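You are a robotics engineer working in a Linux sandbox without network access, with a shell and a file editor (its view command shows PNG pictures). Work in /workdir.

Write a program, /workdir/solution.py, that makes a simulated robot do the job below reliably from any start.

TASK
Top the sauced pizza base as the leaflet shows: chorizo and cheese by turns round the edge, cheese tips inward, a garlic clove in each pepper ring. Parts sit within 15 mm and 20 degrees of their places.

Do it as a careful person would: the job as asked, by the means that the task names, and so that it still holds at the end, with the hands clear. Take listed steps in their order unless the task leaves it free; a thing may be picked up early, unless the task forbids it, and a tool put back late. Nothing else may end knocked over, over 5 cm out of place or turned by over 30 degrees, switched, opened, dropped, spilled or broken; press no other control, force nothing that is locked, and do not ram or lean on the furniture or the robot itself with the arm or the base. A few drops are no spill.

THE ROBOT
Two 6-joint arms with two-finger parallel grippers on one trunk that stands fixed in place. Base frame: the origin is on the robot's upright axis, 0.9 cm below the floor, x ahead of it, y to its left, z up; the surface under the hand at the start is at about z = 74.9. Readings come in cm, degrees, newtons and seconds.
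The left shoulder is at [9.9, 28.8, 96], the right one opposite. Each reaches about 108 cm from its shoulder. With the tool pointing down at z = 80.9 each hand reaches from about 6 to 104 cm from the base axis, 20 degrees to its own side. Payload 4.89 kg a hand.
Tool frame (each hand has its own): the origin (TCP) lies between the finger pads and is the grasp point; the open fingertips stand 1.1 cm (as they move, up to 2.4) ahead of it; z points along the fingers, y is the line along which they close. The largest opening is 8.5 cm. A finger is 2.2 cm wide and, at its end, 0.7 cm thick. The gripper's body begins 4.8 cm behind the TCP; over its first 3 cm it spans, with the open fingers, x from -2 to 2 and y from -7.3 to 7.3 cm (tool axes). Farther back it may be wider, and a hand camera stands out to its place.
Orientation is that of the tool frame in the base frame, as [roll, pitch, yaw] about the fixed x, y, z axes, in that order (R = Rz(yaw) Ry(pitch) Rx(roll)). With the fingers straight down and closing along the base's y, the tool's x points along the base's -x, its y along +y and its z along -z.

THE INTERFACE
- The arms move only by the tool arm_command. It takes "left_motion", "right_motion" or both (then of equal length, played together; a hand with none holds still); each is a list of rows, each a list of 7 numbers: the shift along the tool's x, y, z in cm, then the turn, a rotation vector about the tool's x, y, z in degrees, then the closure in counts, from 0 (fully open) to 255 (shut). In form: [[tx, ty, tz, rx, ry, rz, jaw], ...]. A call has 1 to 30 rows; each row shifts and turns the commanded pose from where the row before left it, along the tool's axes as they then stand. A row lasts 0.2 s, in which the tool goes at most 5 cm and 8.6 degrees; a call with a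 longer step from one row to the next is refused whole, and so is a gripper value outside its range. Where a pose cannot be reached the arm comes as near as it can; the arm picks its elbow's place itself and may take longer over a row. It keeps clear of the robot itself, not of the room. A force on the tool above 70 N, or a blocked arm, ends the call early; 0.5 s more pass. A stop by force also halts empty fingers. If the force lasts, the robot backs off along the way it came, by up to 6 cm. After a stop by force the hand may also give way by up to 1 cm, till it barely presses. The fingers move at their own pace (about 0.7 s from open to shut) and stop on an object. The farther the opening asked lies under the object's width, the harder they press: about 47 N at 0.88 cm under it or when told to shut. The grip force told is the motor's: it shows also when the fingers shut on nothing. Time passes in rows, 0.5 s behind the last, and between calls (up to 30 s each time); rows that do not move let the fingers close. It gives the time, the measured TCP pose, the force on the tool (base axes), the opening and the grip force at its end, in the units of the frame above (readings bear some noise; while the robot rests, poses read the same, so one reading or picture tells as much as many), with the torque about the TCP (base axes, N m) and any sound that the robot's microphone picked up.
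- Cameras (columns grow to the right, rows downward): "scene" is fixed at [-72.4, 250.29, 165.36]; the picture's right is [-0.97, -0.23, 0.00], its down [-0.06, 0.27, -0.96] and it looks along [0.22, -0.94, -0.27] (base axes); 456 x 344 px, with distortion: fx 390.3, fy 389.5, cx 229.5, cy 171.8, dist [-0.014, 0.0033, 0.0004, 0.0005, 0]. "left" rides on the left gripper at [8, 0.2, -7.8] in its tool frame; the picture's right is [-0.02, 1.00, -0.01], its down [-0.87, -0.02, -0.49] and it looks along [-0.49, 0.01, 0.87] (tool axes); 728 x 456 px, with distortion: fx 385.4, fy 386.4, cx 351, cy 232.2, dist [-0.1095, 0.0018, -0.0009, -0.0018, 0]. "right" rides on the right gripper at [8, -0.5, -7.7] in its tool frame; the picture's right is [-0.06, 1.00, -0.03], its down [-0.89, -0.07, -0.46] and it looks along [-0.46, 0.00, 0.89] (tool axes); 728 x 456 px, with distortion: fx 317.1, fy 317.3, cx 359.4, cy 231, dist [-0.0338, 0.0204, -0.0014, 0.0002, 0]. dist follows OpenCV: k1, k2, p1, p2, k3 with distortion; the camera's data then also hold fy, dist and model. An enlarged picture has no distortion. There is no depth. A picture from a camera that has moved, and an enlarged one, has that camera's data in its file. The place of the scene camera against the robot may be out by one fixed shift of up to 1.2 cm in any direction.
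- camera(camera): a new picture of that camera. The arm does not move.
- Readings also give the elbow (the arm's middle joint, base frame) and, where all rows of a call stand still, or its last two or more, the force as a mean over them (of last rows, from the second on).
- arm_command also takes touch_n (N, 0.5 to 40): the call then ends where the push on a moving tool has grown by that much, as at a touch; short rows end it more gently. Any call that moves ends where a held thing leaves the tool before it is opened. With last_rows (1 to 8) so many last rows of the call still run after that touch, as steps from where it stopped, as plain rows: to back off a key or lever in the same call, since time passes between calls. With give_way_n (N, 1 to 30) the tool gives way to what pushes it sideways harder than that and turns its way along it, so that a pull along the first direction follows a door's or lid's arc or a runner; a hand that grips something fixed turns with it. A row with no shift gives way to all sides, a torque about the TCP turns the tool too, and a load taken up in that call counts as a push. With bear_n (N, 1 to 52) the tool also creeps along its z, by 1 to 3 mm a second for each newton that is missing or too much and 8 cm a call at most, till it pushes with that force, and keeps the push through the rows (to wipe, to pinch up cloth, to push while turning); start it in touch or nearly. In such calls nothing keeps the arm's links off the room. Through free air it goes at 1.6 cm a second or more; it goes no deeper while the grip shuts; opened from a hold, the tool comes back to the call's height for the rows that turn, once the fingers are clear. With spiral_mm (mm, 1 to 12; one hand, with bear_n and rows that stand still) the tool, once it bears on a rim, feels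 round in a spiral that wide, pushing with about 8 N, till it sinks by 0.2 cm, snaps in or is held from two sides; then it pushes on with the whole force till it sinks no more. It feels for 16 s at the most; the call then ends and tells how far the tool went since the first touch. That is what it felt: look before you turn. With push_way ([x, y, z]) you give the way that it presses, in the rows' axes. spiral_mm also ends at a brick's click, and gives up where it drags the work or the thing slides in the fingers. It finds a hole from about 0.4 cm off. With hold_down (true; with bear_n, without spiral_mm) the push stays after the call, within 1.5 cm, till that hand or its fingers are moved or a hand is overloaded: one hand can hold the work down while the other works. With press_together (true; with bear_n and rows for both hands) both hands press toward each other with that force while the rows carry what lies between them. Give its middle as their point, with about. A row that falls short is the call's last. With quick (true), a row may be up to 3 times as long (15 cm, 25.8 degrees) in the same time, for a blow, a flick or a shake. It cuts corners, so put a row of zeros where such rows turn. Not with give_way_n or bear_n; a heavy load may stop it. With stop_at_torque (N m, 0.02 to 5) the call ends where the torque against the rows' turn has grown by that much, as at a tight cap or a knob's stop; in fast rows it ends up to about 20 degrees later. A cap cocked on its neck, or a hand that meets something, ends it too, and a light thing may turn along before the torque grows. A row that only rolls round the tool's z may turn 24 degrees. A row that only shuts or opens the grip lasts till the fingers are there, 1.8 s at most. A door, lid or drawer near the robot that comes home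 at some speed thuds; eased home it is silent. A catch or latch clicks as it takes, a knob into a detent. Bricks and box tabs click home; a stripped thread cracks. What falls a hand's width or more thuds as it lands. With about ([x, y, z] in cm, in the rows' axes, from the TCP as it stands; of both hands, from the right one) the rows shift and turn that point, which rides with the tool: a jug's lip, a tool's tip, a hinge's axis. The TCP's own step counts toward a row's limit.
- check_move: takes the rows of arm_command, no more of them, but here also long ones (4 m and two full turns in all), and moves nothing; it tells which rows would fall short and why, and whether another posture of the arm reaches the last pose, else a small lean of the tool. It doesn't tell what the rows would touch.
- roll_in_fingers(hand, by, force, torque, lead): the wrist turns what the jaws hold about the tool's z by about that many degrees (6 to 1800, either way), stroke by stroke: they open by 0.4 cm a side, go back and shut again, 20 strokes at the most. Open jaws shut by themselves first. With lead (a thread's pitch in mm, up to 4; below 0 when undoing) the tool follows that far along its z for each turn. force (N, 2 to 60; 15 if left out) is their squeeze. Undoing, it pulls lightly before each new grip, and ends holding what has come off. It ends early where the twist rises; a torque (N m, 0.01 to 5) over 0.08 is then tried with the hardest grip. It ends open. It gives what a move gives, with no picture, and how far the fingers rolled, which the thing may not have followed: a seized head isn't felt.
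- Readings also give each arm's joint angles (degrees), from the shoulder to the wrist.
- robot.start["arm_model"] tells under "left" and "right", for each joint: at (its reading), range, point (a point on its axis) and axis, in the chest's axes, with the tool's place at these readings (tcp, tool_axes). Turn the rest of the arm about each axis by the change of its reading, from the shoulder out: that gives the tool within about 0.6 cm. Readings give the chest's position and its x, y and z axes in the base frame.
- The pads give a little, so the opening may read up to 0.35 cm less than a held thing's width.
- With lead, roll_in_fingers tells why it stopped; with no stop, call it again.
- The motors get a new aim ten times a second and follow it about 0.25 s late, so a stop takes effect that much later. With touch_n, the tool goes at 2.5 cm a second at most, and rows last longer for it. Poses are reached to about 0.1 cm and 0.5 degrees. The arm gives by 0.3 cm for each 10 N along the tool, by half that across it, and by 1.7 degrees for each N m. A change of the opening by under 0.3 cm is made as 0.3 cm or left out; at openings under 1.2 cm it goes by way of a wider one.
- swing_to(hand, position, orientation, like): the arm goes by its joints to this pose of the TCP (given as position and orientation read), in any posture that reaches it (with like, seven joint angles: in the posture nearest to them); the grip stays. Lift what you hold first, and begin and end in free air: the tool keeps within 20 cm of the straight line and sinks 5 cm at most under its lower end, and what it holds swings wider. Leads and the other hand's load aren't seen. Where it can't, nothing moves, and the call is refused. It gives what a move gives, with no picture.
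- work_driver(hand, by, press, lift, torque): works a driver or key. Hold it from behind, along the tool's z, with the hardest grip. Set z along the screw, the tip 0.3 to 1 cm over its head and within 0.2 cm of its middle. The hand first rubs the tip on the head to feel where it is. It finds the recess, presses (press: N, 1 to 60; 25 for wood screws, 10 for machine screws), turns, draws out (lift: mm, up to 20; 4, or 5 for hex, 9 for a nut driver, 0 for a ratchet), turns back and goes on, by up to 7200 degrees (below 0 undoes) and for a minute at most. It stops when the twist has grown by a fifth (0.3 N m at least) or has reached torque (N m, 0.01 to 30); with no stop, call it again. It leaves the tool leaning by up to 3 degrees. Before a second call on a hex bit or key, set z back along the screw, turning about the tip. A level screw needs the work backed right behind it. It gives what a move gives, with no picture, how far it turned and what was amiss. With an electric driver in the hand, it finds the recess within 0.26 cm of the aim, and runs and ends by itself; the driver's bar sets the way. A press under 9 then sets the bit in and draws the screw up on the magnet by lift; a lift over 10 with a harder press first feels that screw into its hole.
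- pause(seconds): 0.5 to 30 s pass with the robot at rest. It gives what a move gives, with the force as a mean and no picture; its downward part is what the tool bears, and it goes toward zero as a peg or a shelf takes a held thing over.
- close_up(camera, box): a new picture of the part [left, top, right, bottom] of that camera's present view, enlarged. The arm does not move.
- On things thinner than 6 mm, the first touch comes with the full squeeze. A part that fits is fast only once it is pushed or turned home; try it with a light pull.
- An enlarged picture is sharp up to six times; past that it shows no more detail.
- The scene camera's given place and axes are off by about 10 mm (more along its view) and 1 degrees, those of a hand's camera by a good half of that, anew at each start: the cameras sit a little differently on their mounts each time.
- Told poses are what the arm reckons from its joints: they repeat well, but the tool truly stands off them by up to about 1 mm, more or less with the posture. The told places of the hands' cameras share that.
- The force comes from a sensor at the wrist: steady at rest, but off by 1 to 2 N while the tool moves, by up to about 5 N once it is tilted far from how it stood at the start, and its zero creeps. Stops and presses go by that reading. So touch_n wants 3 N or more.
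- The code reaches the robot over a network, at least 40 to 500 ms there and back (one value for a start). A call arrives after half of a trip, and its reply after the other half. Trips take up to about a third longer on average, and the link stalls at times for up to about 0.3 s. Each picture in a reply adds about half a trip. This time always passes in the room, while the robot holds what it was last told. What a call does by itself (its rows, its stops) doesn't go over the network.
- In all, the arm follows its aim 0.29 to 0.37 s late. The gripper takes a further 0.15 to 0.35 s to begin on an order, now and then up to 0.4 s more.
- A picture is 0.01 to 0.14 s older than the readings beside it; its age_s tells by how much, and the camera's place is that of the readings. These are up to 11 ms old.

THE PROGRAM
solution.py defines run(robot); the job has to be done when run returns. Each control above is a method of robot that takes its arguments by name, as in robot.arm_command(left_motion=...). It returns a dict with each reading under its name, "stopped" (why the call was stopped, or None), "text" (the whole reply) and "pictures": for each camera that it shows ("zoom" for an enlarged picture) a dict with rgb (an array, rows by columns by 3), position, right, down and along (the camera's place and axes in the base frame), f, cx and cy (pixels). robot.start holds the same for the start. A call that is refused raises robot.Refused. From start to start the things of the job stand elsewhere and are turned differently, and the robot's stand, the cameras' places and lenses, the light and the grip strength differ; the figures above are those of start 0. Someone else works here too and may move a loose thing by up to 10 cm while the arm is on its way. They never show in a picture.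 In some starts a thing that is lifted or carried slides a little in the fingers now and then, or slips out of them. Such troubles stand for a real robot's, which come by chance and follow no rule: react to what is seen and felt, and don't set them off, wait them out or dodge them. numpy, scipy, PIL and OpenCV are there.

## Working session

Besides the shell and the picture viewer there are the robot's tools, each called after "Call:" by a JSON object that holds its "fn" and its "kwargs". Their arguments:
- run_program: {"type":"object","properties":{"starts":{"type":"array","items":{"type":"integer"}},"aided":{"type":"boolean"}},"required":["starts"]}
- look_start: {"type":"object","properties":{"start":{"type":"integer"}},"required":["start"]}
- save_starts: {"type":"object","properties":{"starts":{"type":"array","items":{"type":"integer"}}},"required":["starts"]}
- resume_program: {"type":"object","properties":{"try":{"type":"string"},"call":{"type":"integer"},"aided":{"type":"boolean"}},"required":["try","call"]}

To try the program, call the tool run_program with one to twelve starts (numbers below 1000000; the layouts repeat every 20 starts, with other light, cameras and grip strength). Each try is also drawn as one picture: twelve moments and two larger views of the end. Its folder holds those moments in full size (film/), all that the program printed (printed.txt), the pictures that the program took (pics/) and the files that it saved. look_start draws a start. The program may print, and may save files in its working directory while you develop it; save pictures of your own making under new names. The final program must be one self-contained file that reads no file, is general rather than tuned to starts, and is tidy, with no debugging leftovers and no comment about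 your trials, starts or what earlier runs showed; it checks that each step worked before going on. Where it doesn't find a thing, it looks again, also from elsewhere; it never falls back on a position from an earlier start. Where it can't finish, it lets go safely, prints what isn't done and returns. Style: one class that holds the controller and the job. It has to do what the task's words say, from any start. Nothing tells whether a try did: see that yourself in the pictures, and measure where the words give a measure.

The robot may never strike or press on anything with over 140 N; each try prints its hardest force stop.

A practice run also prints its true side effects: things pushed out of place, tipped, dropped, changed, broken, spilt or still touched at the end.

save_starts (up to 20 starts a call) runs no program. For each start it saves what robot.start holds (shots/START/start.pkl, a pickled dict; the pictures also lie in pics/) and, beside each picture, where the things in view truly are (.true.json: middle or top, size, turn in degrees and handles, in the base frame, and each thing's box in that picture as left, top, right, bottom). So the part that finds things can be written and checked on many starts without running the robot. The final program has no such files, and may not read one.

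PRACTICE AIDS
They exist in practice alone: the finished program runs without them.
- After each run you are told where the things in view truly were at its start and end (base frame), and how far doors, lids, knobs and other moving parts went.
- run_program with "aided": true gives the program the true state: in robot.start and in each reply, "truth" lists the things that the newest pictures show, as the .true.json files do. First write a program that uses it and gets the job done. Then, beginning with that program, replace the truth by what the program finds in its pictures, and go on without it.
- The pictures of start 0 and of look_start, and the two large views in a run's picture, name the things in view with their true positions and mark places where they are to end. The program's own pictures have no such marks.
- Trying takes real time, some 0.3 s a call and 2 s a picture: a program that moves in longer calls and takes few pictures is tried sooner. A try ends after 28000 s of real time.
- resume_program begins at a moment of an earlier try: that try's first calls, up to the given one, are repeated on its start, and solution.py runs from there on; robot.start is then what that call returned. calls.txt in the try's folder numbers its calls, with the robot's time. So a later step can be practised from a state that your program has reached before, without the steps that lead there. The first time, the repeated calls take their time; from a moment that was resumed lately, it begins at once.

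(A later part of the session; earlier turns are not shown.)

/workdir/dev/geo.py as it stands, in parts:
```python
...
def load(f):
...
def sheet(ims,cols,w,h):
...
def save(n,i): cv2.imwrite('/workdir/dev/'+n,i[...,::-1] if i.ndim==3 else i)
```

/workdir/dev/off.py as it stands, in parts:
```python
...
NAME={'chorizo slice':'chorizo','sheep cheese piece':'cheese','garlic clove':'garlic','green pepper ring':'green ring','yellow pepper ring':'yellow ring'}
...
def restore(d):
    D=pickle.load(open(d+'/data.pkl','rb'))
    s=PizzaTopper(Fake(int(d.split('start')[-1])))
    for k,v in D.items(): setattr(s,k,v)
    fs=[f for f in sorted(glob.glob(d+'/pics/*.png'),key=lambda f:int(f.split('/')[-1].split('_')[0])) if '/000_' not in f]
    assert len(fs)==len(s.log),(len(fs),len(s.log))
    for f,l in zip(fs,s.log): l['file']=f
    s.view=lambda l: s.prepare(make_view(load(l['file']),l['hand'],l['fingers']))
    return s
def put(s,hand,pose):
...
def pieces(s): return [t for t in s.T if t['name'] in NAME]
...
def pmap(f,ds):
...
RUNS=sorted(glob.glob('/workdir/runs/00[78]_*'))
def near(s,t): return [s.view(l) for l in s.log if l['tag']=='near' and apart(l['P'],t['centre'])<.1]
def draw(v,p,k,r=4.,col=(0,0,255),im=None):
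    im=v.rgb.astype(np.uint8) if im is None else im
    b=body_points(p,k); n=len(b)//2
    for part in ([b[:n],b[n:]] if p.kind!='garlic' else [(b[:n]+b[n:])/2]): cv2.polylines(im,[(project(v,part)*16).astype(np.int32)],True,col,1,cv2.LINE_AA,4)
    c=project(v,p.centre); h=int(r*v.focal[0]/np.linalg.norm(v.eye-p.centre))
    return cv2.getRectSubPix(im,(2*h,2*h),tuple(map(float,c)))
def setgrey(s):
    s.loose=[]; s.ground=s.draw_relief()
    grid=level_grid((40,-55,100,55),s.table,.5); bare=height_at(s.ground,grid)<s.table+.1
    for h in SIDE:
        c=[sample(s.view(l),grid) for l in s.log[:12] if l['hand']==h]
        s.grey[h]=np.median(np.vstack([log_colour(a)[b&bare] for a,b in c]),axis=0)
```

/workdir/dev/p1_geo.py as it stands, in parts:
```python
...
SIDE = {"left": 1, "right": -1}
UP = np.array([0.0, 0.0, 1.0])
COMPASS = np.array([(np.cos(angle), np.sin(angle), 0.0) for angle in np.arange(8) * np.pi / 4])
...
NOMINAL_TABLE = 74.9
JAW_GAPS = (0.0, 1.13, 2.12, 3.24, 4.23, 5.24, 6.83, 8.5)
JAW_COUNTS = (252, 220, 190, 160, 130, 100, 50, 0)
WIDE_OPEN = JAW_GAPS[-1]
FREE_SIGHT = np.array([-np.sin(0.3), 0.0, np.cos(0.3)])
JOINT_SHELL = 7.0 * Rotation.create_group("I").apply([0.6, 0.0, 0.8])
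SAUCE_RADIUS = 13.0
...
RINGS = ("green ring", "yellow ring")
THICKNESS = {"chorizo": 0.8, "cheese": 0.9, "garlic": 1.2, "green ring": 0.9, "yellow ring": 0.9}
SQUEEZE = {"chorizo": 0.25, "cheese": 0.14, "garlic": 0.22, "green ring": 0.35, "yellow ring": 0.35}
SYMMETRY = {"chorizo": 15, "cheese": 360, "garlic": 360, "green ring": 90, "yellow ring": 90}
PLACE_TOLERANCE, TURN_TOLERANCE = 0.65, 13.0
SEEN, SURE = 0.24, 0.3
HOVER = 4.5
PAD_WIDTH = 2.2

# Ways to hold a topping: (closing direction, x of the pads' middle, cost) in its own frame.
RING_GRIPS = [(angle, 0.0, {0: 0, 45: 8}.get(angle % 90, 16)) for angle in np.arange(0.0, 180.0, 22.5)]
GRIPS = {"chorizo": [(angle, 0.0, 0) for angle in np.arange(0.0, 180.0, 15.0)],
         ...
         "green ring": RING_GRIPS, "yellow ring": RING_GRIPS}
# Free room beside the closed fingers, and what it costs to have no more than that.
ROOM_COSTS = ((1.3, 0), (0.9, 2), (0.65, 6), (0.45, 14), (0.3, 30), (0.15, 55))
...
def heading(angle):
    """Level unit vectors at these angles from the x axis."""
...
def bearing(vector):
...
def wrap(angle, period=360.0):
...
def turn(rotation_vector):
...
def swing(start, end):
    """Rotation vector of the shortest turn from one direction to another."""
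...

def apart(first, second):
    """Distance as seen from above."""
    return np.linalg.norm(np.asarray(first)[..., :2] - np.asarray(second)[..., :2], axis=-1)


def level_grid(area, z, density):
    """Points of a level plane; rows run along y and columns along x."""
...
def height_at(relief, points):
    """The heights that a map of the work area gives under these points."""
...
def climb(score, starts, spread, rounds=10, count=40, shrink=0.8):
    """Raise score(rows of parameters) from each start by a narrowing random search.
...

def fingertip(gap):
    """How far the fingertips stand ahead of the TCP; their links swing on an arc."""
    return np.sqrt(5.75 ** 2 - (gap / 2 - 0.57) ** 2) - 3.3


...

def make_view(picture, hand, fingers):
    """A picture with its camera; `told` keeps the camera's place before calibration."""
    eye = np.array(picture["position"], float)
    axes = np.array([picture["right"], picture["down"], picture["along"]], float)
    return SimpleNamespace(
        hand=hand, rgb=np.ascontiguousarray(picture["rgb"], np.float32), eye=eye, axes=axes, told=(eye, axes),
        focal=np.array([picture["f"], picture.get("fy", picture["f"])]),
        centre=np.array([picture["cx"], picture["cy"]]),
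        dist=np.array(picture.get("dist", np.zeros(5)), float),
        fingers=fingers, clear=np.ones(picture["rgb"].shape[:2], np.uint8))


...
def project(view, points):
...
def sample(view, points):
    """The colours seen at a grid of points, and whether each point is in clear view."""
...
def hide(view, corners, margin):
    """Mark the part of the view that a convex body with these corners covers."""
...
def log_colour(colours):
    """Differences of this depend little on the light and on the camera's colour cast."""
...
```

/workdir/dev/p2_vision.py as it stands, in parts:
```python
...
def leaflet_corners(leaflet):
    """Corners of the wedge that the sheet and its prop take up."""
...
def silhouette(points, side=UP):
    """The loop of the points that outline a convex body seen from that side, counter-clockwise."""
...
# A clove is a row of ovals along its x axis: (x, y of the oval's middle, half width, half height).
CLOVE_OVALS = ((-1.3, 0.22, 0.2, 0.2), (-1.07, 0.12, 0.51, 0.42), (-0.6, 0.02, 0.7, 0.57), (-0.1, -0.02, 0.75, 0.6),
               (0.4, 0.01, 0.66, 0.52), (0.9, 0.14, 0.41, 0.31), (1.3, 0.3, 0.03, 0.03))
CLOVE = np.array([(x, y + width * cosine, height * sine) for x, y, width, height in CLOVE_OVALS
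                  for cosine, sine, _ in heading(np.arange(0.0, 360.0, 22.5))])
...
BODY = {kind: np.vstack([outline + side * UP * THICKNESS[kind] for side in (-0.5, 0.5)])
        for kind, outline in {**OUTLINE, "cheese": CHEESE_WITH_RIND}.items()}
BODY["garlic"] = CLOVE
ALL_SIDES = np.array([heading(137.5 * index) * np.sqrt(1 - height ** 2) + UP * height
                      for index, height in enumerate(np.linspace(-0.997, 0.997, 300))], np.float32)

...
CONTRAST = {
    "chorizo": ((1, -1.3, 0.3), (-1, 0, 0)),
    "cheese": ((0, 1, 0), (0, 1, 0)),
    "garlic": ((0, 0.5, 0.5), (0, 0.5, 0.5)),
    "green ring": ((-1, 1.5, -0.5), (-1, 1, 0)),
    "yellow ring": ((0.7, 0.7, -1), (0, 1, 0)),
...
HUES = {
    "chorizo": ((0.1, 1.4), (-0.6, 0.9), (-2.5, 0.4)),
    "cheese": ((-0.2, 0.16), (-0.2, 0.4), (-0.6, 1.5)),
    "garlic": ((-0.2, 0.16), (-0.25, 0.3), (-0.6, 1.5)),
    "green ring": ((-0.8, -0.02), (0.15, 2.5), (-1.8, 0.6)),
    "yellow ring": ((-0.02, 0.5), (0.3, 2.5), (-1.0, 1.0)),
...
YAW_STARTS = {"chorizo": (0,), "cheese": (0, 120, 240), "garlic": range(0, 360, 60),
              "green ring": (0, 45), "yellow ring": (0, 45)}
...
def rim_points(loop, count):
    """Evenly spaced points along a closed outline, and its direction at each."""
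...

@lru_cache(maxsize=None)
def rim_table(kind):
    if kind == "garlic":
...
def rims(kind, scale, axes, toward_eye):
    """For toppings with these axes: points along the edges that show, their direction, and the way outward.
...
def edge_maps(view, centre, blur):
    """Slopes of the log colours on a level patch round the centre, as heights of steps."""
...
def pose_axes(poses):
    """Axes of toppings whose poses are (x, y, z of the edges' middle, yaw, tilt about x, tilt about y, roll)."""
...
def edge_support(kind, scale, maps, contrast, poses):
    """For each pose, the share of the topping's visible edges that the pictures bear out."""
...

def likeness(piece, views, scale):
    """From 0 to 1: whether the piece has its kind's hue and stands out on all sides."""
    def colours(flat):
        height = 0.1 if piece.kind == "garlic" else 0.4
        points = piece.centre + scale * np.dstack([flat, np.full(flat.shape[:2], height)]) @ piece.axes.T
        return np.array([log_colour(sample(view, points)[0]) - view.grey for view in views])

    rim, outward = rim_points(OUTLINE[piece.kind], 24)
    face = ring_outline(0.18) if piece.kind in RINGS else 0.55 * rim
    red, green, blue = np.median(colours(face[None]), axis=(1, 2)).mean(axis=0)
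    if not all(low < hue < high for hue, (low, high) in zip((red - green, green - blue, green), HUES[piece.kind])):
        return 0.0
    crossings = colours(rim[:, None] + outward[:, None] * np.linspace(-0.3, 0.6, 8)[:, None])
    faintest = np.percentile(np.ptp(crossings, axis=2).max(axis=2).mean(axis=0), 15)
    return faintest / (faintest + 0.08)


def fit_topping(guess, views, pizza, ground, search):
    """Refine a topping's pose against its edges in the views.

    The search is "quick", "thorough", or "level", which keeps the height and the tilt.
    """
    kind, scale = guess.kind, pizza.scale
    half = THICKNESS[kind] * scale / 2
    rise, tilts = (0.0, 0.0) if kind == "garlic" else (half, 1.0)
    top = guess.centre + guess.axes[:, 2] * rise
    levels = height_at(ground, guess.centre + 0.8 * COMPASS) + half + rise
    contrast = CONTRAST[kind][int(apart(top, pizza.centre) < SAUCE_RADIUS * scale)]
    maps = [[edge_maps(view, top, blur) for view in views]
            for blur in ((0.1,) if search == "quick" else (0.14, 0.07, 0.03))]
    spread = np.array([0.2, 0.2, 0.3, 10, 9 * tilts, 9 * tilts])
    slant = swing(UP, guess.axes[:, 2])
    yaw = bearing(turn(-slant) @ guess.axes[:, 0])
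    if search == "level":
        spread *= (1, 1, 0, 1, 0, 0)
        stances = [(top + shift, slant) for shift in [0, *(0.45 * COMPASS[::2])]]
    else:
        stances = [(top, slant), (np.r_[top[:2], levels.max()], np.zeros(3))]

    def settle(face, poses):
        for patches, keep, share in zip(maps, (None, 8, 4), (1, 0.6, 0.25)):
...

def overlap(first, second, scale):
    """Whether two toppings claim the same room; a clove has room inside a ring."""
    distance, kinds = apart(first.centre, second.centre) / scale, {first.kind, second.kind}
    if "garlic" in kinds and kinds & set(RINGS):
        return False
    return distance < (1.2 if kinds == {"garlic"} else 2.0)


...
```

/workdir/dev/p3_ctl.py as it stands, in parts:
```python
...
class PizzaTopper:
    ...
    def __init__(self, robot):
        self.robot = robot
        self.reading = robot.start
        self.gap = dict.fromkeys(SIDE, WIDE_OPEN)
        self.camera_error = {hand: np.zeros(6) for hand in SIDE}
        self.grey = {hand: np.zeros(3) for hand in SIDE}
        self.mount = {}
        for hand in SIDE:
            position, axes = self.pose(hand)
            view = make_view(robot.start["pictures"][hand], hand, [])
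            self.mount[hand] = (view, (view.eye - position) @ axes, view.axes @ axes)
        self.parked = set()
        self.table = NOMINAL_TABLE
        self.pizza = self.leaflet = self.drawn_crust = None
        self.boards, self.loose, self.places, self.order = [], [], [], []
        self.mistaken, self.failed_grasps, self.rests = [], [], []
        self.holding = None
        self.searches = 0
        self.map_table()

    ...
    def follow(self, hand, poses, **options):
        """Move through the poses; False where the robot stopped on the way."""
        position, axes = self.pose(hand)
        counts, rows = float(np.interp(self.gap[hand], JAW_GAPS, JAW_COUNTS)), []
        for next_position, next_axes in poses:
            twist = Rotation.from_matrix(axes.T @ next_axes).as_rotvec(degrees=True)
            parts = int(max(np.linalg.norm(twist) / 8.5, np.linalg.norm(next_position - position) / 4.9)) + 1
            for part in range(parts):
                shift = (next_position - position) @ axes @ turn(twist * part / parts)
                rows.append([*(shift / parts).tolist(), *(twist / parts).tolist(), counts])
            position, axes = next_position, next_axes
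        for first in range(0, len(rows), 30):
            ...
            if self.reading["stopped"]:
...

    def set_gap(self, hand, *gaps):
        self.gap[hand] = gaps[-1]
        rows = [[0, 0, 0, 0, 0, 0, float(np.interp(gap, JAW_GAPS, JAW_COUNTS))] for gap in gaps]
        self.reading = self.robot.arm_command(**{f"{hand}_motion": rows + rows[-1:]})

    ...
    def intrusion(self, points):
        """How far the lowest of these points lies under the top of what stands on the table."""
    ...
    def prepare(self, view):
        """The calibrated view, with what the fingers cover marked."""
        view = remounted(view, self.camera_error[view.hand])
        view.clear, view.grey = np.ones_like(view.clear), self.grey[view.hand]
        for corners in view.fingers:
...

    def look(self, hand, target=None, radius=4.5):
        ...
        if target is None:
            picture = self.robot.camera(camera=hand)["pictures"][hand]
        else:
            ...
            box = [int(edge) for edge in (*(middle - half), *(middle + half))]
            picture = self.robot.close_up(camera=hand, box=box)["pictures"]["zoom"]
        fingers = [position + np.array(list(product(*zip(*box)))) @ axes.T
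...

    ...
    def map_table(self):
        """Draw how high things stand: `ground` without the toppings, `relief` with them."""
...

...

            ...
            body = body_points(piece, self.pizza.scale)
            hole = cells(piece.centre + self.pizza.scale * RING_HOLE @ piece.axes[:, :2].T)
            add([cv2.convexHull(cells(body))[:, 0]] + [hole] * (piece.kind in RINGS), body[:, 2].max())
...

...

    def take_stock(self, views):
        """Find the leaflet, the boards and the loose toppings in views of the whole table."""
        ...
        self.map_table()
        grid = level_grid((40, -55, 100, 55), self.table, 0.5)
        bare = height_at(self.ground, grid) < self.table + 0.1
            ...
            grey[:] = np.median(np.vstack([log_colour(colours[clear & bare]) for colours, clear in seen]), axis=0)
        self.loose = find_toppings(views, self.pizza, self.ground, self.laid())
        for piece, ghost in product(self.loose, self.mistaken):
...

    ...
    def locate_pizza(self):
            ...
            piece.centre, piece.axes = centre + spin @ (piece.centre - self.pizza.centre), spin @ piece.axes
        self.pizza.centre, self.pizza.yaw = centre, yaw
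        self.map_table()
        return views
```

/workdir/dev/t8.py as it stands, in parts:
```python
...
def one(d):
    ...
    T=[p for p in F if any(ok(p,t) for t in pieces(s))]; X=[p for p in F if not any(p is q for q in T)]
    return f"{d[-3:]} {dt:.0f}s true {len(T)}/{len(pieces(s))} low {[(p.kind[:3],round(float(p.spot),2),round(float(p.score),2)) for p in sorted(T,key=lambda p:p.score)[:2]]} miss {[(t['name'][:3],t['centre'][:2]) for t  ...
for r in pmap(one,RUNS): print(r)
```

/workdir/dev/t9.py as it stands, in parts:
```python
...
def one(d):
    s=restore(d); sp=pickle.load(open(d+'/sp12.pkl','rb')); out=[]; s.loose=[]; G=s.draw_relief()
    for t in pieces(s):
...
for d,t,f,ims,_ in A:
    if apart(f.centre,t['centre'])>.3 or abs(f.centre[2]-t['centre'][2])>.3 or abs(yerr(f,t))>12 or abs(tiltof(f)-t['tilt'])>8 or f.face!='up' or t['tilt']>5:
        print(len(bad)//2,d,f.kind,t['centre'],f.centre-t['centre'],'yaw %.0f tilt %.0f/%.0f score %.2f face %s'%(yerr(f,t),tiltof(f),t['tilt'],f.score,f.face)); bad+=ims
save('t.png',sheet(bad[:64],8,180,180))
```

```bash
cd /workdir/dev; python3 - <<'E'
import re
def sub(s,a,b,new):
    i=s.index(a); j=s.index(b,i) if b else len(s)
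    return s[:i]+new+s[j:]
p=open('p1_geo.py').read()
p=sub(p,'JAW_GAPS =','FREE_SIGHT','WIDE_OPEN = 8.5\n')
p=sub(p,'SQUEEZE =','SYMMETRY','''# How much narrower than the topping the fingers are set. Rings, which a grip from outside
# would snap, are held by spreading the fingers inside them.
SQUEEZE = {"chorizo": 0.2, "cheese": 0.15, "garlic": 0.17, "green ring": -0.35, "yellow ring": -0.35}
# Laying these a little toward the middle leaves room for the fingers at the cheese's ends.
INSET = {"chorizo": 0.0, "cheese": 0.3, "garlic": 0.25, "green ring": 0.25, "yellow ring": 0.25}
''')
p=p.replace('PLACE_TOLERANCE, TURN_TOLERANCE = 0.65, 13.0','PLACE_TOLERANCE, TURN_TOLERANCE = 0.7, 15.0')
p=sub(p,'RING_GRIPS =','# Free room','''RING_GRIPS = [(angle, 0.0, 0) for angle in (45.0, 135.0)] + [(angle, 0.0, 6) for angle in (9.0, 81.0, 99.0, 171.0)]
GRIPS = {"chorizo": [(angle, 0.0, 0) for angle in np.arange(0.0, 180.0, 15.0)],
         "cheese": [(0.0, 0.0, 0), (90.0, 1.1, 70), (75.0, 1.4, 70), (105.0, 1.4, 70)],
         "garlic": [(90.0, -0.1, 0), (75.0, -0.1, 20), (105.0, -0.1, 20), (0.0, 0.0, 50)],
         "green ring": RING_GRIPS, "yellow ring": RING_GRIPS}
''')
p=p.replace('''def apart(first''','''def tilt(axes):
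    """How far a frame's z axis is off the vertical."""
    return np.degrees(np.arccos(min(abs(axes[2, 2]), 1.0)))


def apart(first''')
open('p1_geo.py','w').write(p)

v=open('p2_vision.py').read()
v=sub(v,'CLOVE_OVALS =','CLOVE =','''CLOVE_OVALS = ((-1.28, 0.21, 0.21, 0.12), (-1.07, 0.14, 0.47, 0.38), (-0.59, 0.01, 0.68, 0.56),
               (-0.1, -0.02, 0.74, 0.58), (0.38, 0.01, 0.64, 0.49), (0.9, 0.14, 0.38, 0.31), (1.3, 0.29, 0.05, 0.02))
''')
v=v.replace('''BODY["garlic"] = CLOVE
''','''BODY["garlic"] = CLOVE
EDGE_HEIGHT = {kind: thickness / 2 * (kind != "garlic") for kind, thickness in THICKNESS.items()}
''')
v=sub(v,'def likeness(','def overlap(','''def likeness(piece, views, scale):
    """A factor for a piece's score: 0 unless it has its kind's hue and stands out on all sides.

    It also makes up for the share of the edges that is hidden.
    """
    kind, hues, steps, shown = piece.kind, [], [], []
    middle = piece.centre + piece.axes[:, 2] * EDGE_HEIGHT[kind] * scale
    for view in views:
        (rim,), _, (outward,) = rims(kind, scale, piece.axes[None], (view.eye - middle)[None])
        face = rim - 0.17 * outward if kind in RINGS else 0.55 * rim
        crossings = rim + outward * np.linspace(-0.25, 0.625, 8)[:, None, None]
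        colours, clear = sample(view, middle + np.vstack([[face, rim], crossings]))
        shown.append(clear[1].mean())
        if shown[-1] > 0.15:
            colours = log_colour(colours[:, clear[1]]) - view.grey
            hues.append(np.median(colours[0], axis=0))
            steps.append(np.percentile(np.ptp(colours[2:], axis=0).max(axis=1), 15))
    if not hues:
        return 0.0
    red, green, blue = np.mean(hues, axis=0)
    if not all(low < hue < high for hue, (low, high) in zip((red - green, green - blue, green), HUES[kind])):
        return 0.0
    return np.mean(steps) / (np.mean(steps) + 0.07) / max(np.mean(shown), 0.5)


def fit_topping(guess, views, pizza, ground, search):
    """Refine a topping's pose against its edges in the views.

    The search is "quick", "thorough", or "level", which keeps the height and the tilt.
    How far a clove has rolled off its proper face is given apart from its axes.
    """
    kind, scale, clove = guess.kind, pizza.scale, guess.kind == "garlic"
    rise = EDGE_HEIGHT[kind] * scale
    top = guess.centre + guess.axes[:, 2] * rise
    levels = height_at(ground, guess.centre + 0.8 * COMPASS) + THICKNESS[kind] * scale / 2 + rise
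    contrast = CONTRAST[kind][int(apart(top, pizza.centre) < SAUCE_RADIUS * scale)]
    maps = [[edge_maps(view, top, blur) for view in views]
            for blur in ((0.1,) if search == "quick" else (0.14, 0.07, 0.03))]
    spread = np.r_[0.2, 0.2, 0.3, 10, (4, 4, 12) if clove else (9, 9, 0)]
    slant = swing(UP, guess.axes[:, 2])
    yaw = bearing(turn(-slant) @ guess.axes[:, 0])
    if search == "level":
        spread *= (1, 1, 0, 1, 0, 0, 1)
        stances = [(top + shift, slant) for shift in [0, *(0.45 * COMPASS[::2])]]
    else:
        stances = [(top, slant), (np.r_[top[:2], levels.max()], np.zeros(3))]

    def plausible(patches, poses):
        return (edge_support(kind, scale, patches, contrast, poses)
                - 0.0008 * np.minimum(np.hypot(poses[:, 4], poses[:, 5]), 40 if clove else 10)
                - 0.0008 * np.minimum(abs(wrap(poses[:, 6])), 30)
                - 0.3 * np.maximum(levels.min() - 0.2 - poses[:, 2], 0))

    def settle(poses):
        for patches, keep, share in zip(maps, (None, 8, 4), (1, 0.6, 0.25)):
            distinct = [pose for index, pose in enumerate(poses)
                        if not any((abs(pose - other) <= spread * 0.6).all() for other in poses[:index])]
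            poses, scores = climb(partial(plausible, patches), distinct[:keep], spread * share, 12, shrink=0.87)
        return scores[0], poses[0]

    results = [settle([np.r_[place, yaw + extra, lean[:2], roll]
                       for (place, lean), extra in product(stances, YAW_STARTS[kind])])
               for roll in ((0, 90, 180, 270) if clove else (0,))]
    if search == "thorough" and not clove:
        first = results[0][1]
        results.append(settle([
            np.r_[first[:2] + shift * np.cross(axis, UP)[:2], levels.min() + angle / 60,
                  first[3] + extra, angle * axis[:2], 0]
            for angle, axis, shift, extra in product((24, 44), COMPASS, (-0.2, 0.2), YAW_STARTS[kind])]))
    score, pose = max(results, key=lambda result: result[0])
    level = levels[abs(levels - pose[2]).argmin()]
    if np.hypot(*pose[4:6]) < (15 if clove else 9) and abs(pose[2] - level) < 0.33:
        pose[[2, 4, 5]] = level, 0, 0
    axes, unrolled = pose_axes(np.array([pose, np.r_[pose[:6], 0]]))
    piece = SimpleNamespace(kind=kind, centre=pose[:3] - axes[:, 2] * rise, axes=axes, roll=wrap(pose[6]))
    piece.score, piece.axes = score * likeness(piece, views, scale), unrolled
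    return piece


def body_points(piece, scale):
    return piece.centre + scale * BODY[piece.kind] @ piece.axes.T


def matches(piece, model, tolerance):
    """Whether a topping lies where and as the model does."""
    relative = model.axes.T @ piece.axes
    angles = (tilt(relative), abs(wrap(bearing(relative[:, 0]), SYMMETRY[piece.kind])))
    return np.linalg.norm(piece.centre - model.centre) < tolerance and max(angles) < TURN_TOLERANCE


''')
v=sub(v,'@lru_cache(maxsize=None)\ndef grasps',None,'''def pad_section(lean, depth):
    """Where a leant pad's level section begins and ends, this far over its low corner and counted from that."""
    slope = np.tan(np.radians(abs(lean)))
    return -depth * slope, min(PAD_WIDTH * np.cos(np.radians(lean)), depth / max(slope, 1e-6))


@lru_cache(maxsize=None)
def grasps(kind, scale):
    """Tool poses that hold a topping, in its own frame, the cheapest first.

    A grasp's width is the gap at which the fingers first touch the topping.
    """
    outline = scale * rim_points(silhouette(BODY[kind] * (1, 1, 0)), 400)[0]
    thickness, found = THICKNESS[kind] * scale, []
    for (angle, anchor, cost), twin, slide, lean, height in product(
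            GRIPS[kind], (0, 180), (0.0,) if kind in RINGS else (0.0, -0.5, 0.5),
            (0, -15, 15, -30, 30, -45, 45), (0.18, 0.42)):
        closing, along = heading(angle + twin), heading(angle + twin + 90)
        middle = anchor * scale * along[0] + slide
        first, last = pad_section(lean, thickness - height if kind in RINGS else 0.4)
        if kind in RINGS:
            span = (np.sqrt((2.2 * scale) ** 2 - (last - first) ** 2 / 4) - PAD_THICKNESS) * np.array([-1, 1])
        else:
            span = outline[abs(outline @ along - middle) < PAD_WIDTH / 2] @ closing
        width = np.ptp(span)
        axes = turn(closing * lean) @ np.column_stack([along, closing, -UP])
        low_side = -1 if axes[2, 0] > 0 else 1
        low_corner = (along * (middle + low_side * (first + last) / 2) + closing * (span.min() + width / 2)
                      + UP * (height - thickness / 2))
        found.append(SimpleNamespace(
            position=low_corner - axes @ (low_side * PAD_WIDTH / 2, 0, fingertip(width - SQUEEZE[kind])),
            axes=axes, width=width, inside=kind in RINGS,
            cost=cost + (lean / 10) ** 2 + (20 * abs(slide) + 100 * (height - 0.18)) * (1 + abs(lean) / 15)))
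    return sorted(found, key=lambda grasp: grasp.cost)
''')
open('p2_vision.py','w').write(v)
p=open('p1_geo.py').read().replace('PAD_WIDTH = 2.2','PAD_WIDTH, PAD_THICKNESS = 2.2, 0.725'); open('p1_geo.py','w').write(p)
c=open('p3_ctl.py').read()
c=c.replace('RING_HOLE @ piece.axes[:, :2].T','RING_HOLE @ piece.axes.T')
c=c.replace('float(np.interp(self.gap[hand], JAW_GAPS, JAW_COUNTS))','closure(self.gap[hand])').replace('float(np.interp(gap, JAW_GAPS, JAW_COUNTS))','closure(gap)')
open('p3_ctl.py','w').write(c)
p=open('p1_geo.py').read().replace('def fingertip(gap):','''def closure(gap):
    return float(255 * (1 - np.clip(gap / WIDE_OPEN, 0, 1)))


def fingertip(gap):''');open('p1_geo.py','w').write(p)
o=open('off.py').read()
o=sub(o,"    b=body_points(p,k); n=len(b)//2","    c=project(v,p.centre)","""    ax=p.axes@turn((getattr(p,'roll',0),0,0)); mid=p.centre+ax[:,2]*EDGE_HEIGHT[p.kind]*k
    if p.kind=='garlic': parts=[mid+rims(p.kind,k,ax[None],(v.eye-mid)[None])[0][0]]
    else: b=body_points(p,k); n=len(b)//2; parts=[b[:n],b[n:]]
    for part in parts: cv2.polylines(im,[(project(v,part)*16).astype(np.int32)],True,col,1,cv2.LINE_AA,4)
""").replace('s.ground=s.draw_relief()','s.places=[]; s.map_table()')
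open('off.py','w').write(o)
E
grep -n '"garlic"' old1/p2_vision.py | head -4; sed -n '/^OUTLINE/,/^}/p' old1/p2_vision.py | head -14
sed -i "s/G=s.draw_relief()/setgrey(s); G=s.ground/; s/f.face!='up'/abs(f.roll)>25/; s/face %s'/roll %.0f'/; s/f.face))/f.roll))/" t9.py; sed -i "s/round(float(p.spot),2),//; s#%.2f/%.2f'%(p.kind\[:3\],\*p.centre\[:2\],p.spot,#%.2f'%(p.kind[:3],*p.centre[:2],#" t8.py; time python3 t9.py 2>&1 | tail -40
```

```text
157:             "garlic": lambda icon: 0}
194:        places += [(RINGS[0 if is_green else 1], INNER_CIRCLE, angle), ("garlic", INNER_CIRCLE, angle)]
285:    "garlic": np.array([(1.3, 0.3), (1.0, 0.52), (0.5, 0.66), (-0.1, 0.73), (-0.7, 0.72),
296:FACES["garlic"].update(down=[OUTLINE["garlic"][::-1] * (1, -1)], edge=[CLOVE_ON_EDGE])
OUTLINE = {
    "chorizo": 1.83 * heading(np.arange(0.0, 360.0, 10.0))[:, :2],
    "cheese": np.array([(-1.95, 0.5), (-1.95, -0.5), (1.68, -1.49), (1.68, 1.49)]),
    "garlic": np.array([(1.3, 0.3), (1.0, 0.52), (0.5, 0.66), (-0.1, 0.73), (-0.7, 0.72),
                        (-1.1, 0.62), (-1.3, 0.42), (-1.3, 0.02), (-1.05, -0.4), (-0.6, -0.68),
                        (-0.1, -0.77), (0.35, -0.68), (0.75, -0.42), (1.05, -0.1)]),
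    "green ring": ring_outline(0.0),
    "yellow ring": ring_outline(0.0),
}
chorizo 84 [0.01 0.03 0.09 0.18 0.22] [-0.12 -0.08 -0.01  0.08  0.16] [0. 0. 0. 0. 0.] [-1.15  0.    0.    0.    1.35] [0.54 0.57 0.64 0.7  0.72] 0.4311762877873012
cheese 84 [0.01 0.03 0.07 0.15 0.18] [-0.17 -0.08 -0.01  0.09  0.11] [-0.6  -0.52 -0.02  0.59  0.79] [-0.56  0.    0.    0.    1.79] [0.   0.   0.66 0.76 0.79] 0.9491267544882638
garlic 51 [0.01 0.02 0.1  0.19 0.26] [-0.1  -0.09  0.02  0.08  0.09] [-3.15 -1.13  1.08  4.53  6.96] [-168.    0.    0.    0.    0.] [0.   0.34 0.53 0.72 0.75] 0.39873237703360764
green ring 28 [0.02 0.03 0.08 0.17 0.18] [-0.17 -0.09 -0.01  0.1   0.11] [-3.21 -1.1   0.54  1.83  2.57] [0.   0.   0.   0.93 2.3 ] [0.42 0.43 0.49 0.52 0.52] 1.227911651134491
yellow ring 27 [0.02 0.04 0.1  0.18 0.19] [-0.17 -0.15 -0.01  0.1   0.11] [-2.03 -1.89  0.64  2.19  2.63] [0. 0. 0. 0. 0.] [0.   0.13 0.52 0.56 0.57] 1.2164846261342366
0 rt5 chorizo [85.8, 40.9, 74.6] [-0.03 -0.07  0.01] yaw 0 tilt 31/30 score 0.63 roll 0
1 101 garlic [92.9, 38.2, 74.2] [ 0.04  0.08 -0.02] yaw -3 tilt 0/168 score 0.52 roll -174
2 107 cheese [76.7, -40.5, 74.7] [ 0.08 -0.   -0.01] yaw -0 tilt 46/44 score 0.00 roll 0
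3 107 green ring [61.2, 45.6, 74.8] [ 0.01  0.08 -0.09] yaw 1 tilt 15/14 score 0.46 roll 0
4 110 cheese [67.1, -52.0, 75.8] [ 0.06  0.14 -0.02] yaw -0 tilt 38/39 score 0.00 roll 0
5 111 chorizo [68.0, 11.6, 74.4] [ 0.02  0.09 -0.02] yaw 0 tilt 20/21 score 0.61 roll 0
6 112 chorizo [80.5, 24.0, 75.5] [ 0.04 -0.01  0.16] yaw 0 tilt 24/23 score 0.60 roll 0
7 114 cheese [71.6, -51.9, 75.8] [-0.03  0.11 -0.05] yaw 0 tilt 27/27 score 0.70 roll 0
8 118 cheese [82.2, -37.4, 74.5] [ 0.05 -0.04  0.03] yaw 0 tilt 49/48 score 0.51 roll 0
9 118 green ring [71.0, 44.9, 75.0] [ 0.06  0.06 -0.06] yaw 1 tilt 27/25 score 0.47 roll 0
real	1m50.794s
user	3m33.163s
sys	0m1.360s
```

```bash
cd /workdir/dev; cat > t17.py <<'E'
from off import *
def hue(piece,view,scale):
    kind=piece.kind
    middle = piece.centre + piece.axes[:, 2] * EDGE_HEIGHT[kind] * scale
    (rim,), _, (outward,) = rims(kind, scale, piece.axes[None], (view.eye - middle)[None])
    face = rim - 0.17 * outward if kind in RINGS else 0.55 * rim
    colours, clear = sample(view, middle + np.array([face, rim]))
    if clear[1].mean()<.15: return None
    r,g,b=np.median(log_colour(colours[0, clear[1]]) - view.grey,axis=0); return r-g,g-b,g
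def one(d):
    s=restore(d); out=[]
    for g,idx,search,p in s.fits:
        l=s.log[idx[-1]]
        if not any(NAME.get(t['name'])==p.kind and np.linalg.norm(t['centre']-p.centre)<.3 for t in l['truth']): continue
        for i in idx:
            h=hue(p,s.view(s.log[i]),s.pizza.scale)
            if h: out.append((p.kind,apart(p.centre,s.pizza.centre)<13,d[-11:],i,h))
    print(d,s.grey)
    return out
A=sum(pmap(one,[d for a in sys.argv[1:] for d in sorted(glob.glob('/workdir/runs/'+a+'*'))]),[])
for k in CONTRAST:
    for on in (0,1):
        X=np.array([a[4] for a in A if a[0]==k and a[1]==on])
        if len(X): print(k,on,len(X),*[np.percentile(X[:,i],[0,2,50,98,100]) for i in range(3)])
E
python3 t17.py 009 011
```

```text
/workdir/runs/009_start2 {'left': array([5.2 , 5.08, 5.02]), 'right': array([5.18, 5.05, 4.98])}
/workdir/runs/009_start3 {'left': array([5.57, 5.4 , 5.23]), 'right': array([5.52, 5.37, 5.17])}
/workdir/runs/011_start13 {'left': array([5.08, 4.94, 4.82]), 'right': array([5.02, 4.94, 4.86])}
/workdir/runs/011_start2 {'left': array([5.21, 5.08, 5.02]), 'right': array([5.17, 5.04, 4.96])}
/workdir/runs/011_start3 {'left': array([5.57, 5.39, 5.22]), 'right': array([5.51, 5.36, 5.14])}
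/workdir/runs/011_start4 {'left': array([5.35, 5.26, 5.15]), 'right': array([5.05, 5.02, 4.88])}
/workdir/runs/009_start13 {'left': array([5.07, 4.93, 4.81]), 'right': array([5.06, 4.98, 4.9 ])}
/workdir/runs/009_start4 {'left': array([5.35, 5.25, 5.15]), 'right': array([5.06, 5.02, 4.88])}
chorizo 0 272 [0.11 0.14 0.58 0.91 0.95] [-0.29 -0.25 -0.01  0.44  0.51] [-1.9  -1.72 -1.05 -0.16  0.04]
chorizo 1 224 [0.09 0.12 0.67 0.91 0.95] [-0.27 -0.22  0.14  0.44  0.47] [-1.85 -1.54 -1.07  0.01  0.11]
cheese 0 160 [-0.15 -0.15  0.02  0.05  0.08] [-0.2  -0.06  0.19  0.25  0.26] [-0.27 -0.23  0.18  0.54  0.54]
cheese 1 189 [-0.18 -0.18 -0.03  0.06  0.06] [-0.2  -0.17  0.16  0.26  0.28] [-0.34 -0.1   0.22  0.54  0.54]
garlic 0 164 [-0.18 -0.17 -0.    0.05  0.06] [-0.17 -0.1   0.03  0.18  0.22] [-0.65 -0.3   0.16  0.4   0.49]
garlic 1 100 [-0.17 -0.17 -0.01  0.04  0.05] [-0.12 -0.09  0.06  0.17  0.18] [-0.07 -0.05  0.27  0.42  0.43]
green ring 0 44 [-0.39 -0.34 -0.24 -0.01  0.14] [0.27 0.27 0.74 0.92 0.93] [-0.82 -0.58 -0.19  0.2   0.21]
green ring 1 74 [-0.3  -0.3  -0.19  0.19  0.53] [0.17 0.25 0.64 0.8  0.87] [-0.77 -0.61 -0.1   0.09  0.12]
yellow ring 0 34 [-0.1  -0.08  0.12  0.27  0.27] [0.27 0.28 0.82 1.26 1.26] [-0.26 -0.25  0.02  0.31  0.35]
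yellow ring 1 95 [-0.13 -0.08  0.13  0.25  0.27] [0.17 0.38 0.8  1.22 1.23] [-0.4  -0.37  0.02  0.32  0.39]
```

```bash
cd /workdir/dev; cat > t18.py <<'E'
from off import *
exec(open('t17.py').read().split('def one')[0].split('\n',1)[1])
def one(d):
    s=restore(d); setgrey(s); out=[]
    for t in pieces(s):
        vs=near(s,t); k=NAME[t['name']]
        if len(vs)<2 or t['tilt']>5: continue
        f=fit_topping(SimpleNamespace(kind=k,centre=np.array(t['centre']),axes=turn(UP*t['yaw'])),vs,s.pizza,s.ground,'quick')
        for v in vs: out.append((k,0,d[-3:],v.hand,hue(f,v,s.pizza.scale)))
    return out
A=[a for a in sum(pmap(one,RUNS),[]) if a[4]]
for k in CONTRAST:
    X=np.array([a[4] for a in A if a[0]==k])
    print(k,len(X),*[np.percentile(X[:,i],[0,2,50,98,100]) for i in range(3)])
    print('   ',[(a[2],a[3],np.round(a[4],2).tolist()) for a in A if a[0]==k and not all(l<h<u for h,(l,u) in zip(a[4],HUES[k]))][:3])
E
python3 t18.py | cut -c1-400
```

```text
chorizo 162 [0.01 0.11 0.5  0.94 1.  ] [-0.22 -0.2  -0.02  0.26  0.38] [-1.61 -1.46 -0.89 -0.    0.05]
    [('108', 'left', [0.10000000149011612, 0.12999999523162842, -0.009999999776482582]), ('114', 'left', [0.10000000149011612, -0.03999999910593033, -0.3400000035762787]), ('114', 'left', [0.009999999776482582, -0.05000000074505806, 0.029999999329447746])]
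cheese 160 [-0.21 -0.13  0.08  0.2   0.21] [-0.08 -0.06  0.13  0.29  0.31] [-0.34 -0.23  0.13  0.42  0.45]
    [('107', 'right', [0.17000000178813934, -0.03999999910593033, 0.1599999964237213]), ('110', 'right', [0.1899999976158142, 0.14000000059604645, 0.05999999865889549]), ('110', 'right', [0.1899999976158142, 0.15000000596046448, 0.07000000029802322])]
garlic 100 [-0.12 -0.11  0.06  0.2   0.22] [-0.15 -0.13  0.04  0.18  0.2 ] [-0.23 -0.13  0.21  0.48  0.52]
    [('110', 'right', [0.2199999988079071, 0.03999999910593033, 0.10000000149011612]), ('110', 'right', [0.20999999344348907, 0.029999999329447746, 0.03999999910593033]), ('110', 'right', [0.20000000298023224, 0.029999999329447746, 0.17000000178813934])]
green ring 52 [-0.38 -0.37 -0.2  -0.07 -0.03] [0.11 0.17 0.7  0.98 1.01] [-0.52 -0.43 -0.11  0.2   0.29]
    [('112', 'left', [-0.029999999329447746, 0.10999999940395355, 0.28999999165534973])]
yellow ring 54 [-0.15 -0.11  0.19  0.33  0.34] [0.19 0.4  0.85 1.49 2.  ] [-0.17 -0.16  0.09  0.43  0.51]
    [('108', 'right', [-0.05000000074505806, 0.4399999976158142, 0.5099999904632568]), ('108', 'right', [-0.029999999329447746, 0.4399999976158142, 0.4399999976158142]), ('114', 'right', [-0.15000000596046448, 0.4099999964237213, 0.27000001072883606])]
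```

```bash
cd /workdir/dev; cat > t19.py <<'E'
from off import *
exec(open('t17.py').read().split('def one')[0].split('\n',1)[1])
def one(d):
    s=restore(d); setgrey(s); out=[]
    views=[s.view(l) for l in s.log[:12]]
    for v in views: hide(v,leaflet_corners(s.leaflet),.3)
    for t in pieces(s):
        k=NAME[t['name']]; c=np.array(t['centre'])
        vs=sorted((view for view in views if sample(view, (c + COMPASS)[None])[1].mean() > 0.6),key=lambda view: np.linalg.norm(view.eye - c))[:3]
        if not vs: continue
        f=fit_topping(SimpleNamespace(kind=k,centre=c,axes=turn(UP*t['yaw'])),vs,s.pizza,s.ground,'quick')
        out.append((k,0,d[-3:],0,np.mean([h for h in [hue(f,v,s.pizza.scale) for v in vs] if h],axis=0)))
    return out
A=sum(pmap(one,RUNS),[])
for k in CONTRAST:
    X=np.array([a[4] for a in A if a[0]==k])
    print(k,len(X),*[np.percentile(X[:,i],[0,2,50,98,100]) for i in range(3)])
ims=[]
for d in ('110','114','108'):
    s=restore('/workdir/runs/008_start'+d)
    L=[l for l in s.log if l['tag']=='near']
    ims+=[s.view(l).rgb.astype(np.uint8) for l in [s.log[1],s.log[7]]+L[::5][:6]]
save('t.png',sheet(ims,8,200,130))
E
python3 t19.py | cut -c1-400
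```

```text
chorizo 84 [0.25 0.34 0.53 0.88 0.99] [-0.26 -0.2  -0.    0.42  0.61] [-1.39 -1.26 -0.8  -0.43 -0.19]
cheese 84 [-0.09 -0.06  0.02  0.06  0.07] [-0.03  0.    0.14  0.21  0.23] [-0.05 -0.03  0.22  0.44  0.45]
garlic 51 [-0.09 -0.07  0.01  0.05  0.05] [-0.13 -0.08  0.05  0.08  0.09] [0.05 0.08 0.27 0.47 0.55]
green ring 28 [-0.25 -0.24 -0.18 -0.1  -0.1 ] [0.42 0.42 0.57 0.74 0.74] [-0.44 -0.38 -0.08  0.04  0.06]
yellow ring 27 [0.04 0.04 0.13 0.19 0.2 ] [0.35 0.41 0.7  0.97 1.06] [-0.24 -0.21  0.13  0.24  0.26]
```

View /workdir/dev/t.png

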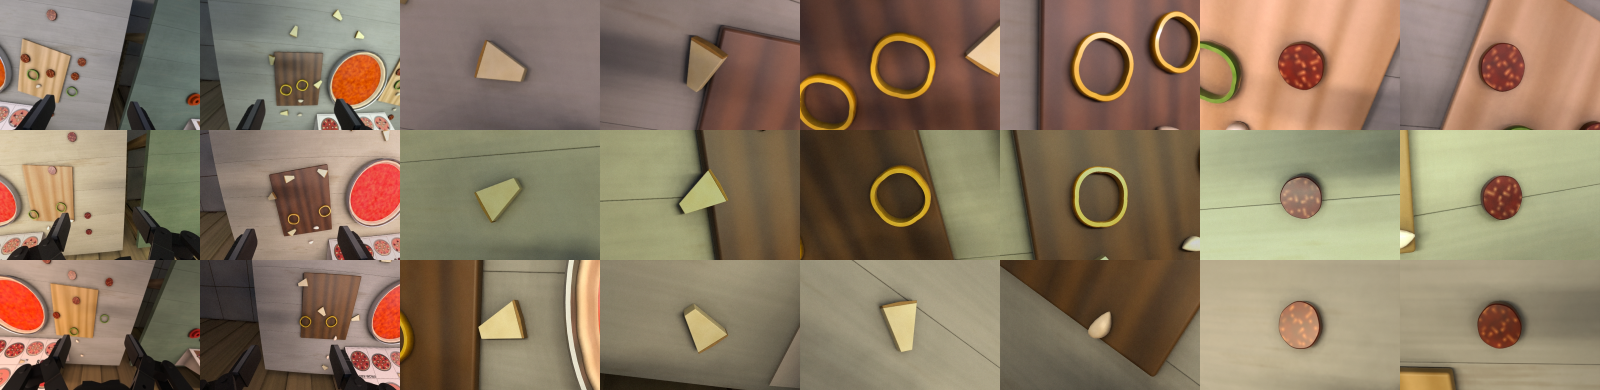

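```bash
cd /workdir/dev; python3 - <<'E'
def sub(s,a,b,new):
    i=s.index(a); j=s.index(b,i) if b else len(s)
    return s[:i]+new+s[j:]
p=open('p1_geo.py').read()
p=p.replace('def make_view(picture, hand, fingers):','def make_view(pictures, camera, hand, fingers):').replace('''    eye = np.array(picture["position"], float)
''','''    picture = pictures[camera]
    eye = np.array(picture["position"], float)
''').replace('''        hand=hand, rgb=np.ascontiguousarray(picture["rgb"], np.float32), eye=eye, axes=axes, told=(eye, axes),
''','''        camera=camera, hand=hand, eye=eye, axes=axes, told=(eye, axes),
        rgb=np.ascontiguousarray(picture["rgb"], np.float32),
''')
open('p1_geo.py','w').write(p)
c=open('p3_ctl.py').read()
c=c.replace('self.grey = {hand: np.zeros(3) for hand in SIDE}','self.grey = {camera: np.zeros(3) for camera in (*SIDE, "zoom")}')
c=c.replace('make_view(robot.start["pictures"][hand], hand, [])','make_view(robot.start["pictures"], hand, hand, [])')
c=c.replace('self.grey[view.hand]','self.grey[view.camera]')
c=c.replace('picture = self.robot.camera(camera=hand)["pictures"][hand]','camera, reply = hand, self.robot.camera(camera=hand)')
c=c.replace('picture = self.robot.close_up(camera=hand, box=box)["pictures"]["zoom"]','camera, reply = "zoom", self.robot.close_up(camera=hand, box=box)')
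c=c.replace('make_view(picture, hand, fingers)','make_view(reply["pictures"], camera, hand, fingers)')
c=sub(c,'        grid = level_grid((40, -55, 100, 55)','        self.loose = find_toppings','        self.balance(views)\n')
c=c.replace('''    def take_stock(''','''    def balance(self, views):
        """Take the bare table's colour as grey for each camera that took these views."""
        grid = level_grid((40, -55, 100, 55), self.table, 1)
        bare = self.intrusion(grid[:, :, None] + 1.5 * COMPASS) < 0.1
        for camera in {view.camera for view in views}:
            seen = [sample(view, grid) for view in views if view.camera == camera]
            colours = np.vstack([log_colour(colours[clear & bare]) for colours, clear in seen])
            if len(colours):
                self.grey[camera][:] = np.median(colours, axis=0)

    def take_stock(''')
c=c.replace('''        self.pizza.centre, self.pizza.yaw = centre, yaw
        self.map_table()
''','''        self.pizza.centre, self.pizza.yaw = centre, yaw
        self.map_table()
        self.balance(views)
''')
open('p3_ctl.py','w').write(c)
o=open('off.py').read()
o=o.replace("    s.view=lambda l: s.prepare(make_view(load(l['file']),l['hand'],l['fingers']))\n","""    def view(l):
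        cam='zoom' if 'zoom' in l['file'] else l['hand']
        return s.prepare(make_view({cam:load(l['file'])},cam,l['hand'],l['fingers']))
    s.view=view
    if 'zoom' not in s.grey or not s.grey['zoom'].any():
        s.grey['zoom']=np.zeros(3); loose,s.loose=s.loose,[]; places,s.places=s.places,[]; s.map_table(); s.loose=loose; s.places=places
        L=[l for l in s.log if 'zoom' in l['file'] and l.get('P') is not None and apart(l['P'],s.pizza.centre)<1][:2]
        assert L; s.balance([view(l) for l in L])
""")
open('off.py','w').write(o)
E
python3 t17.py 009 011 | tail -10;  python3 t18.py | cut -c1-300
```

```text
/workdir/runs/009_start2 {'left': array([5.2 , 5.08, 5.02]), 'right': array([5.18, 5.05, 4.98]), 'zoom': array([5.14, 4.97, 4.87])}
/workdir/runs/009_start3 {'left': array([5.57, 5.4 , 5.23]), 'right': array([5.52, 5.37, 5.17]), 'zoom': array([5.51, 5.36, 5.19])}
/workdir/runs/009_start13 {'left': array([5.07, 4.93, 4.81]), 'right': array([5.06, 4.98, 4.9 ]), 'zoom': array([5.05, 4.95, 4.83])}
/workdir/runs/009_start4 {'left': array([5.35, 5.25, 5.15]), 'right': array([5.06, 5.02, 4.88]), 'zoom': array([5.03, 4.98, 4.87])}
chorizo 162 [0.07 0.1  0.5  0.88 0.91] [-0.18 -0.15 -0.02  0.23  0.32] [-1.55 -1.39 -0.85  0.03  0.2 ]
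    [('rt6', 'left', [0.09, -0.13, 0.0]), ('rt6', 'left', [0.07, -0.11, -0.03]), ('rt6', 'left', [0.08, -0.11, 0.06])]
cheese 160 [-0.1  -0.04  0.03  0.07  0.08] [-0.12 -0.    0.14  0.21  0.22] [-0.29 -0.22  0.19  0.42  0.57]
    []
garlic 100 [-0.09 -0.08  0.03  0.09  0.09] [-0.21 -0.19  0.05  0.1   0.11] [-0.28 -0.12  0.24  0.47  0.63]
    []
green ring 52 [-0.35 -0.34 -0.24 -0.12 -0.08] [0.2  0.26 0.71 1.01 1.03] [-0.51 -0.38 -0.07  0.35  0.36]
    []
yellow ring 54 [-0.05 -0.04  0.14  0.26  0.27] [0.15 0.26 0.9  1.5  2.04] [-0.25 -0.05  0.13  0.45  0.46]
    [('114', 'right', [-0.04, 0.25, 0.28]), ('118', 'right', [-0.05, 0.15, 0.29])]multiprocessing.pool.RemoteTraceback: 
"""
Traceback (most recent call last):
  File "/workdir/dev/t17.py", line 11, in one
    s=restore(d); out=[]
  File "/workdir/dev/off.py", line 25, in restore
    assert L; s.balance([view(l) for l in L])
           ^
AssertionError
"""

The above exception was the direct cause of the following exception:

Traceback (most recent call last):
  File "/workdir/dev/t17.py", line 20, in <module>
    A=sum(pmap(one,[d for a in sys.argv[1:] for d in sorted(glob.glob('/workdir/runs/'+a+'*'))]),[])
          ~~~~^^^^^^^^^^^^^^^^^^^^^^^^^^^^^^^^^^^^^^^^^^^^^^^^^^^^^^^^^^^^^^^^^^^^^^^^^^^^^^^^^^
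  File "/workdir/dev/off.py", line 41, in pmap
    with Pool(2) as p: return p.map(f,ds,1)
                              ~~~~~^^^^^^^^
AssertionError
```

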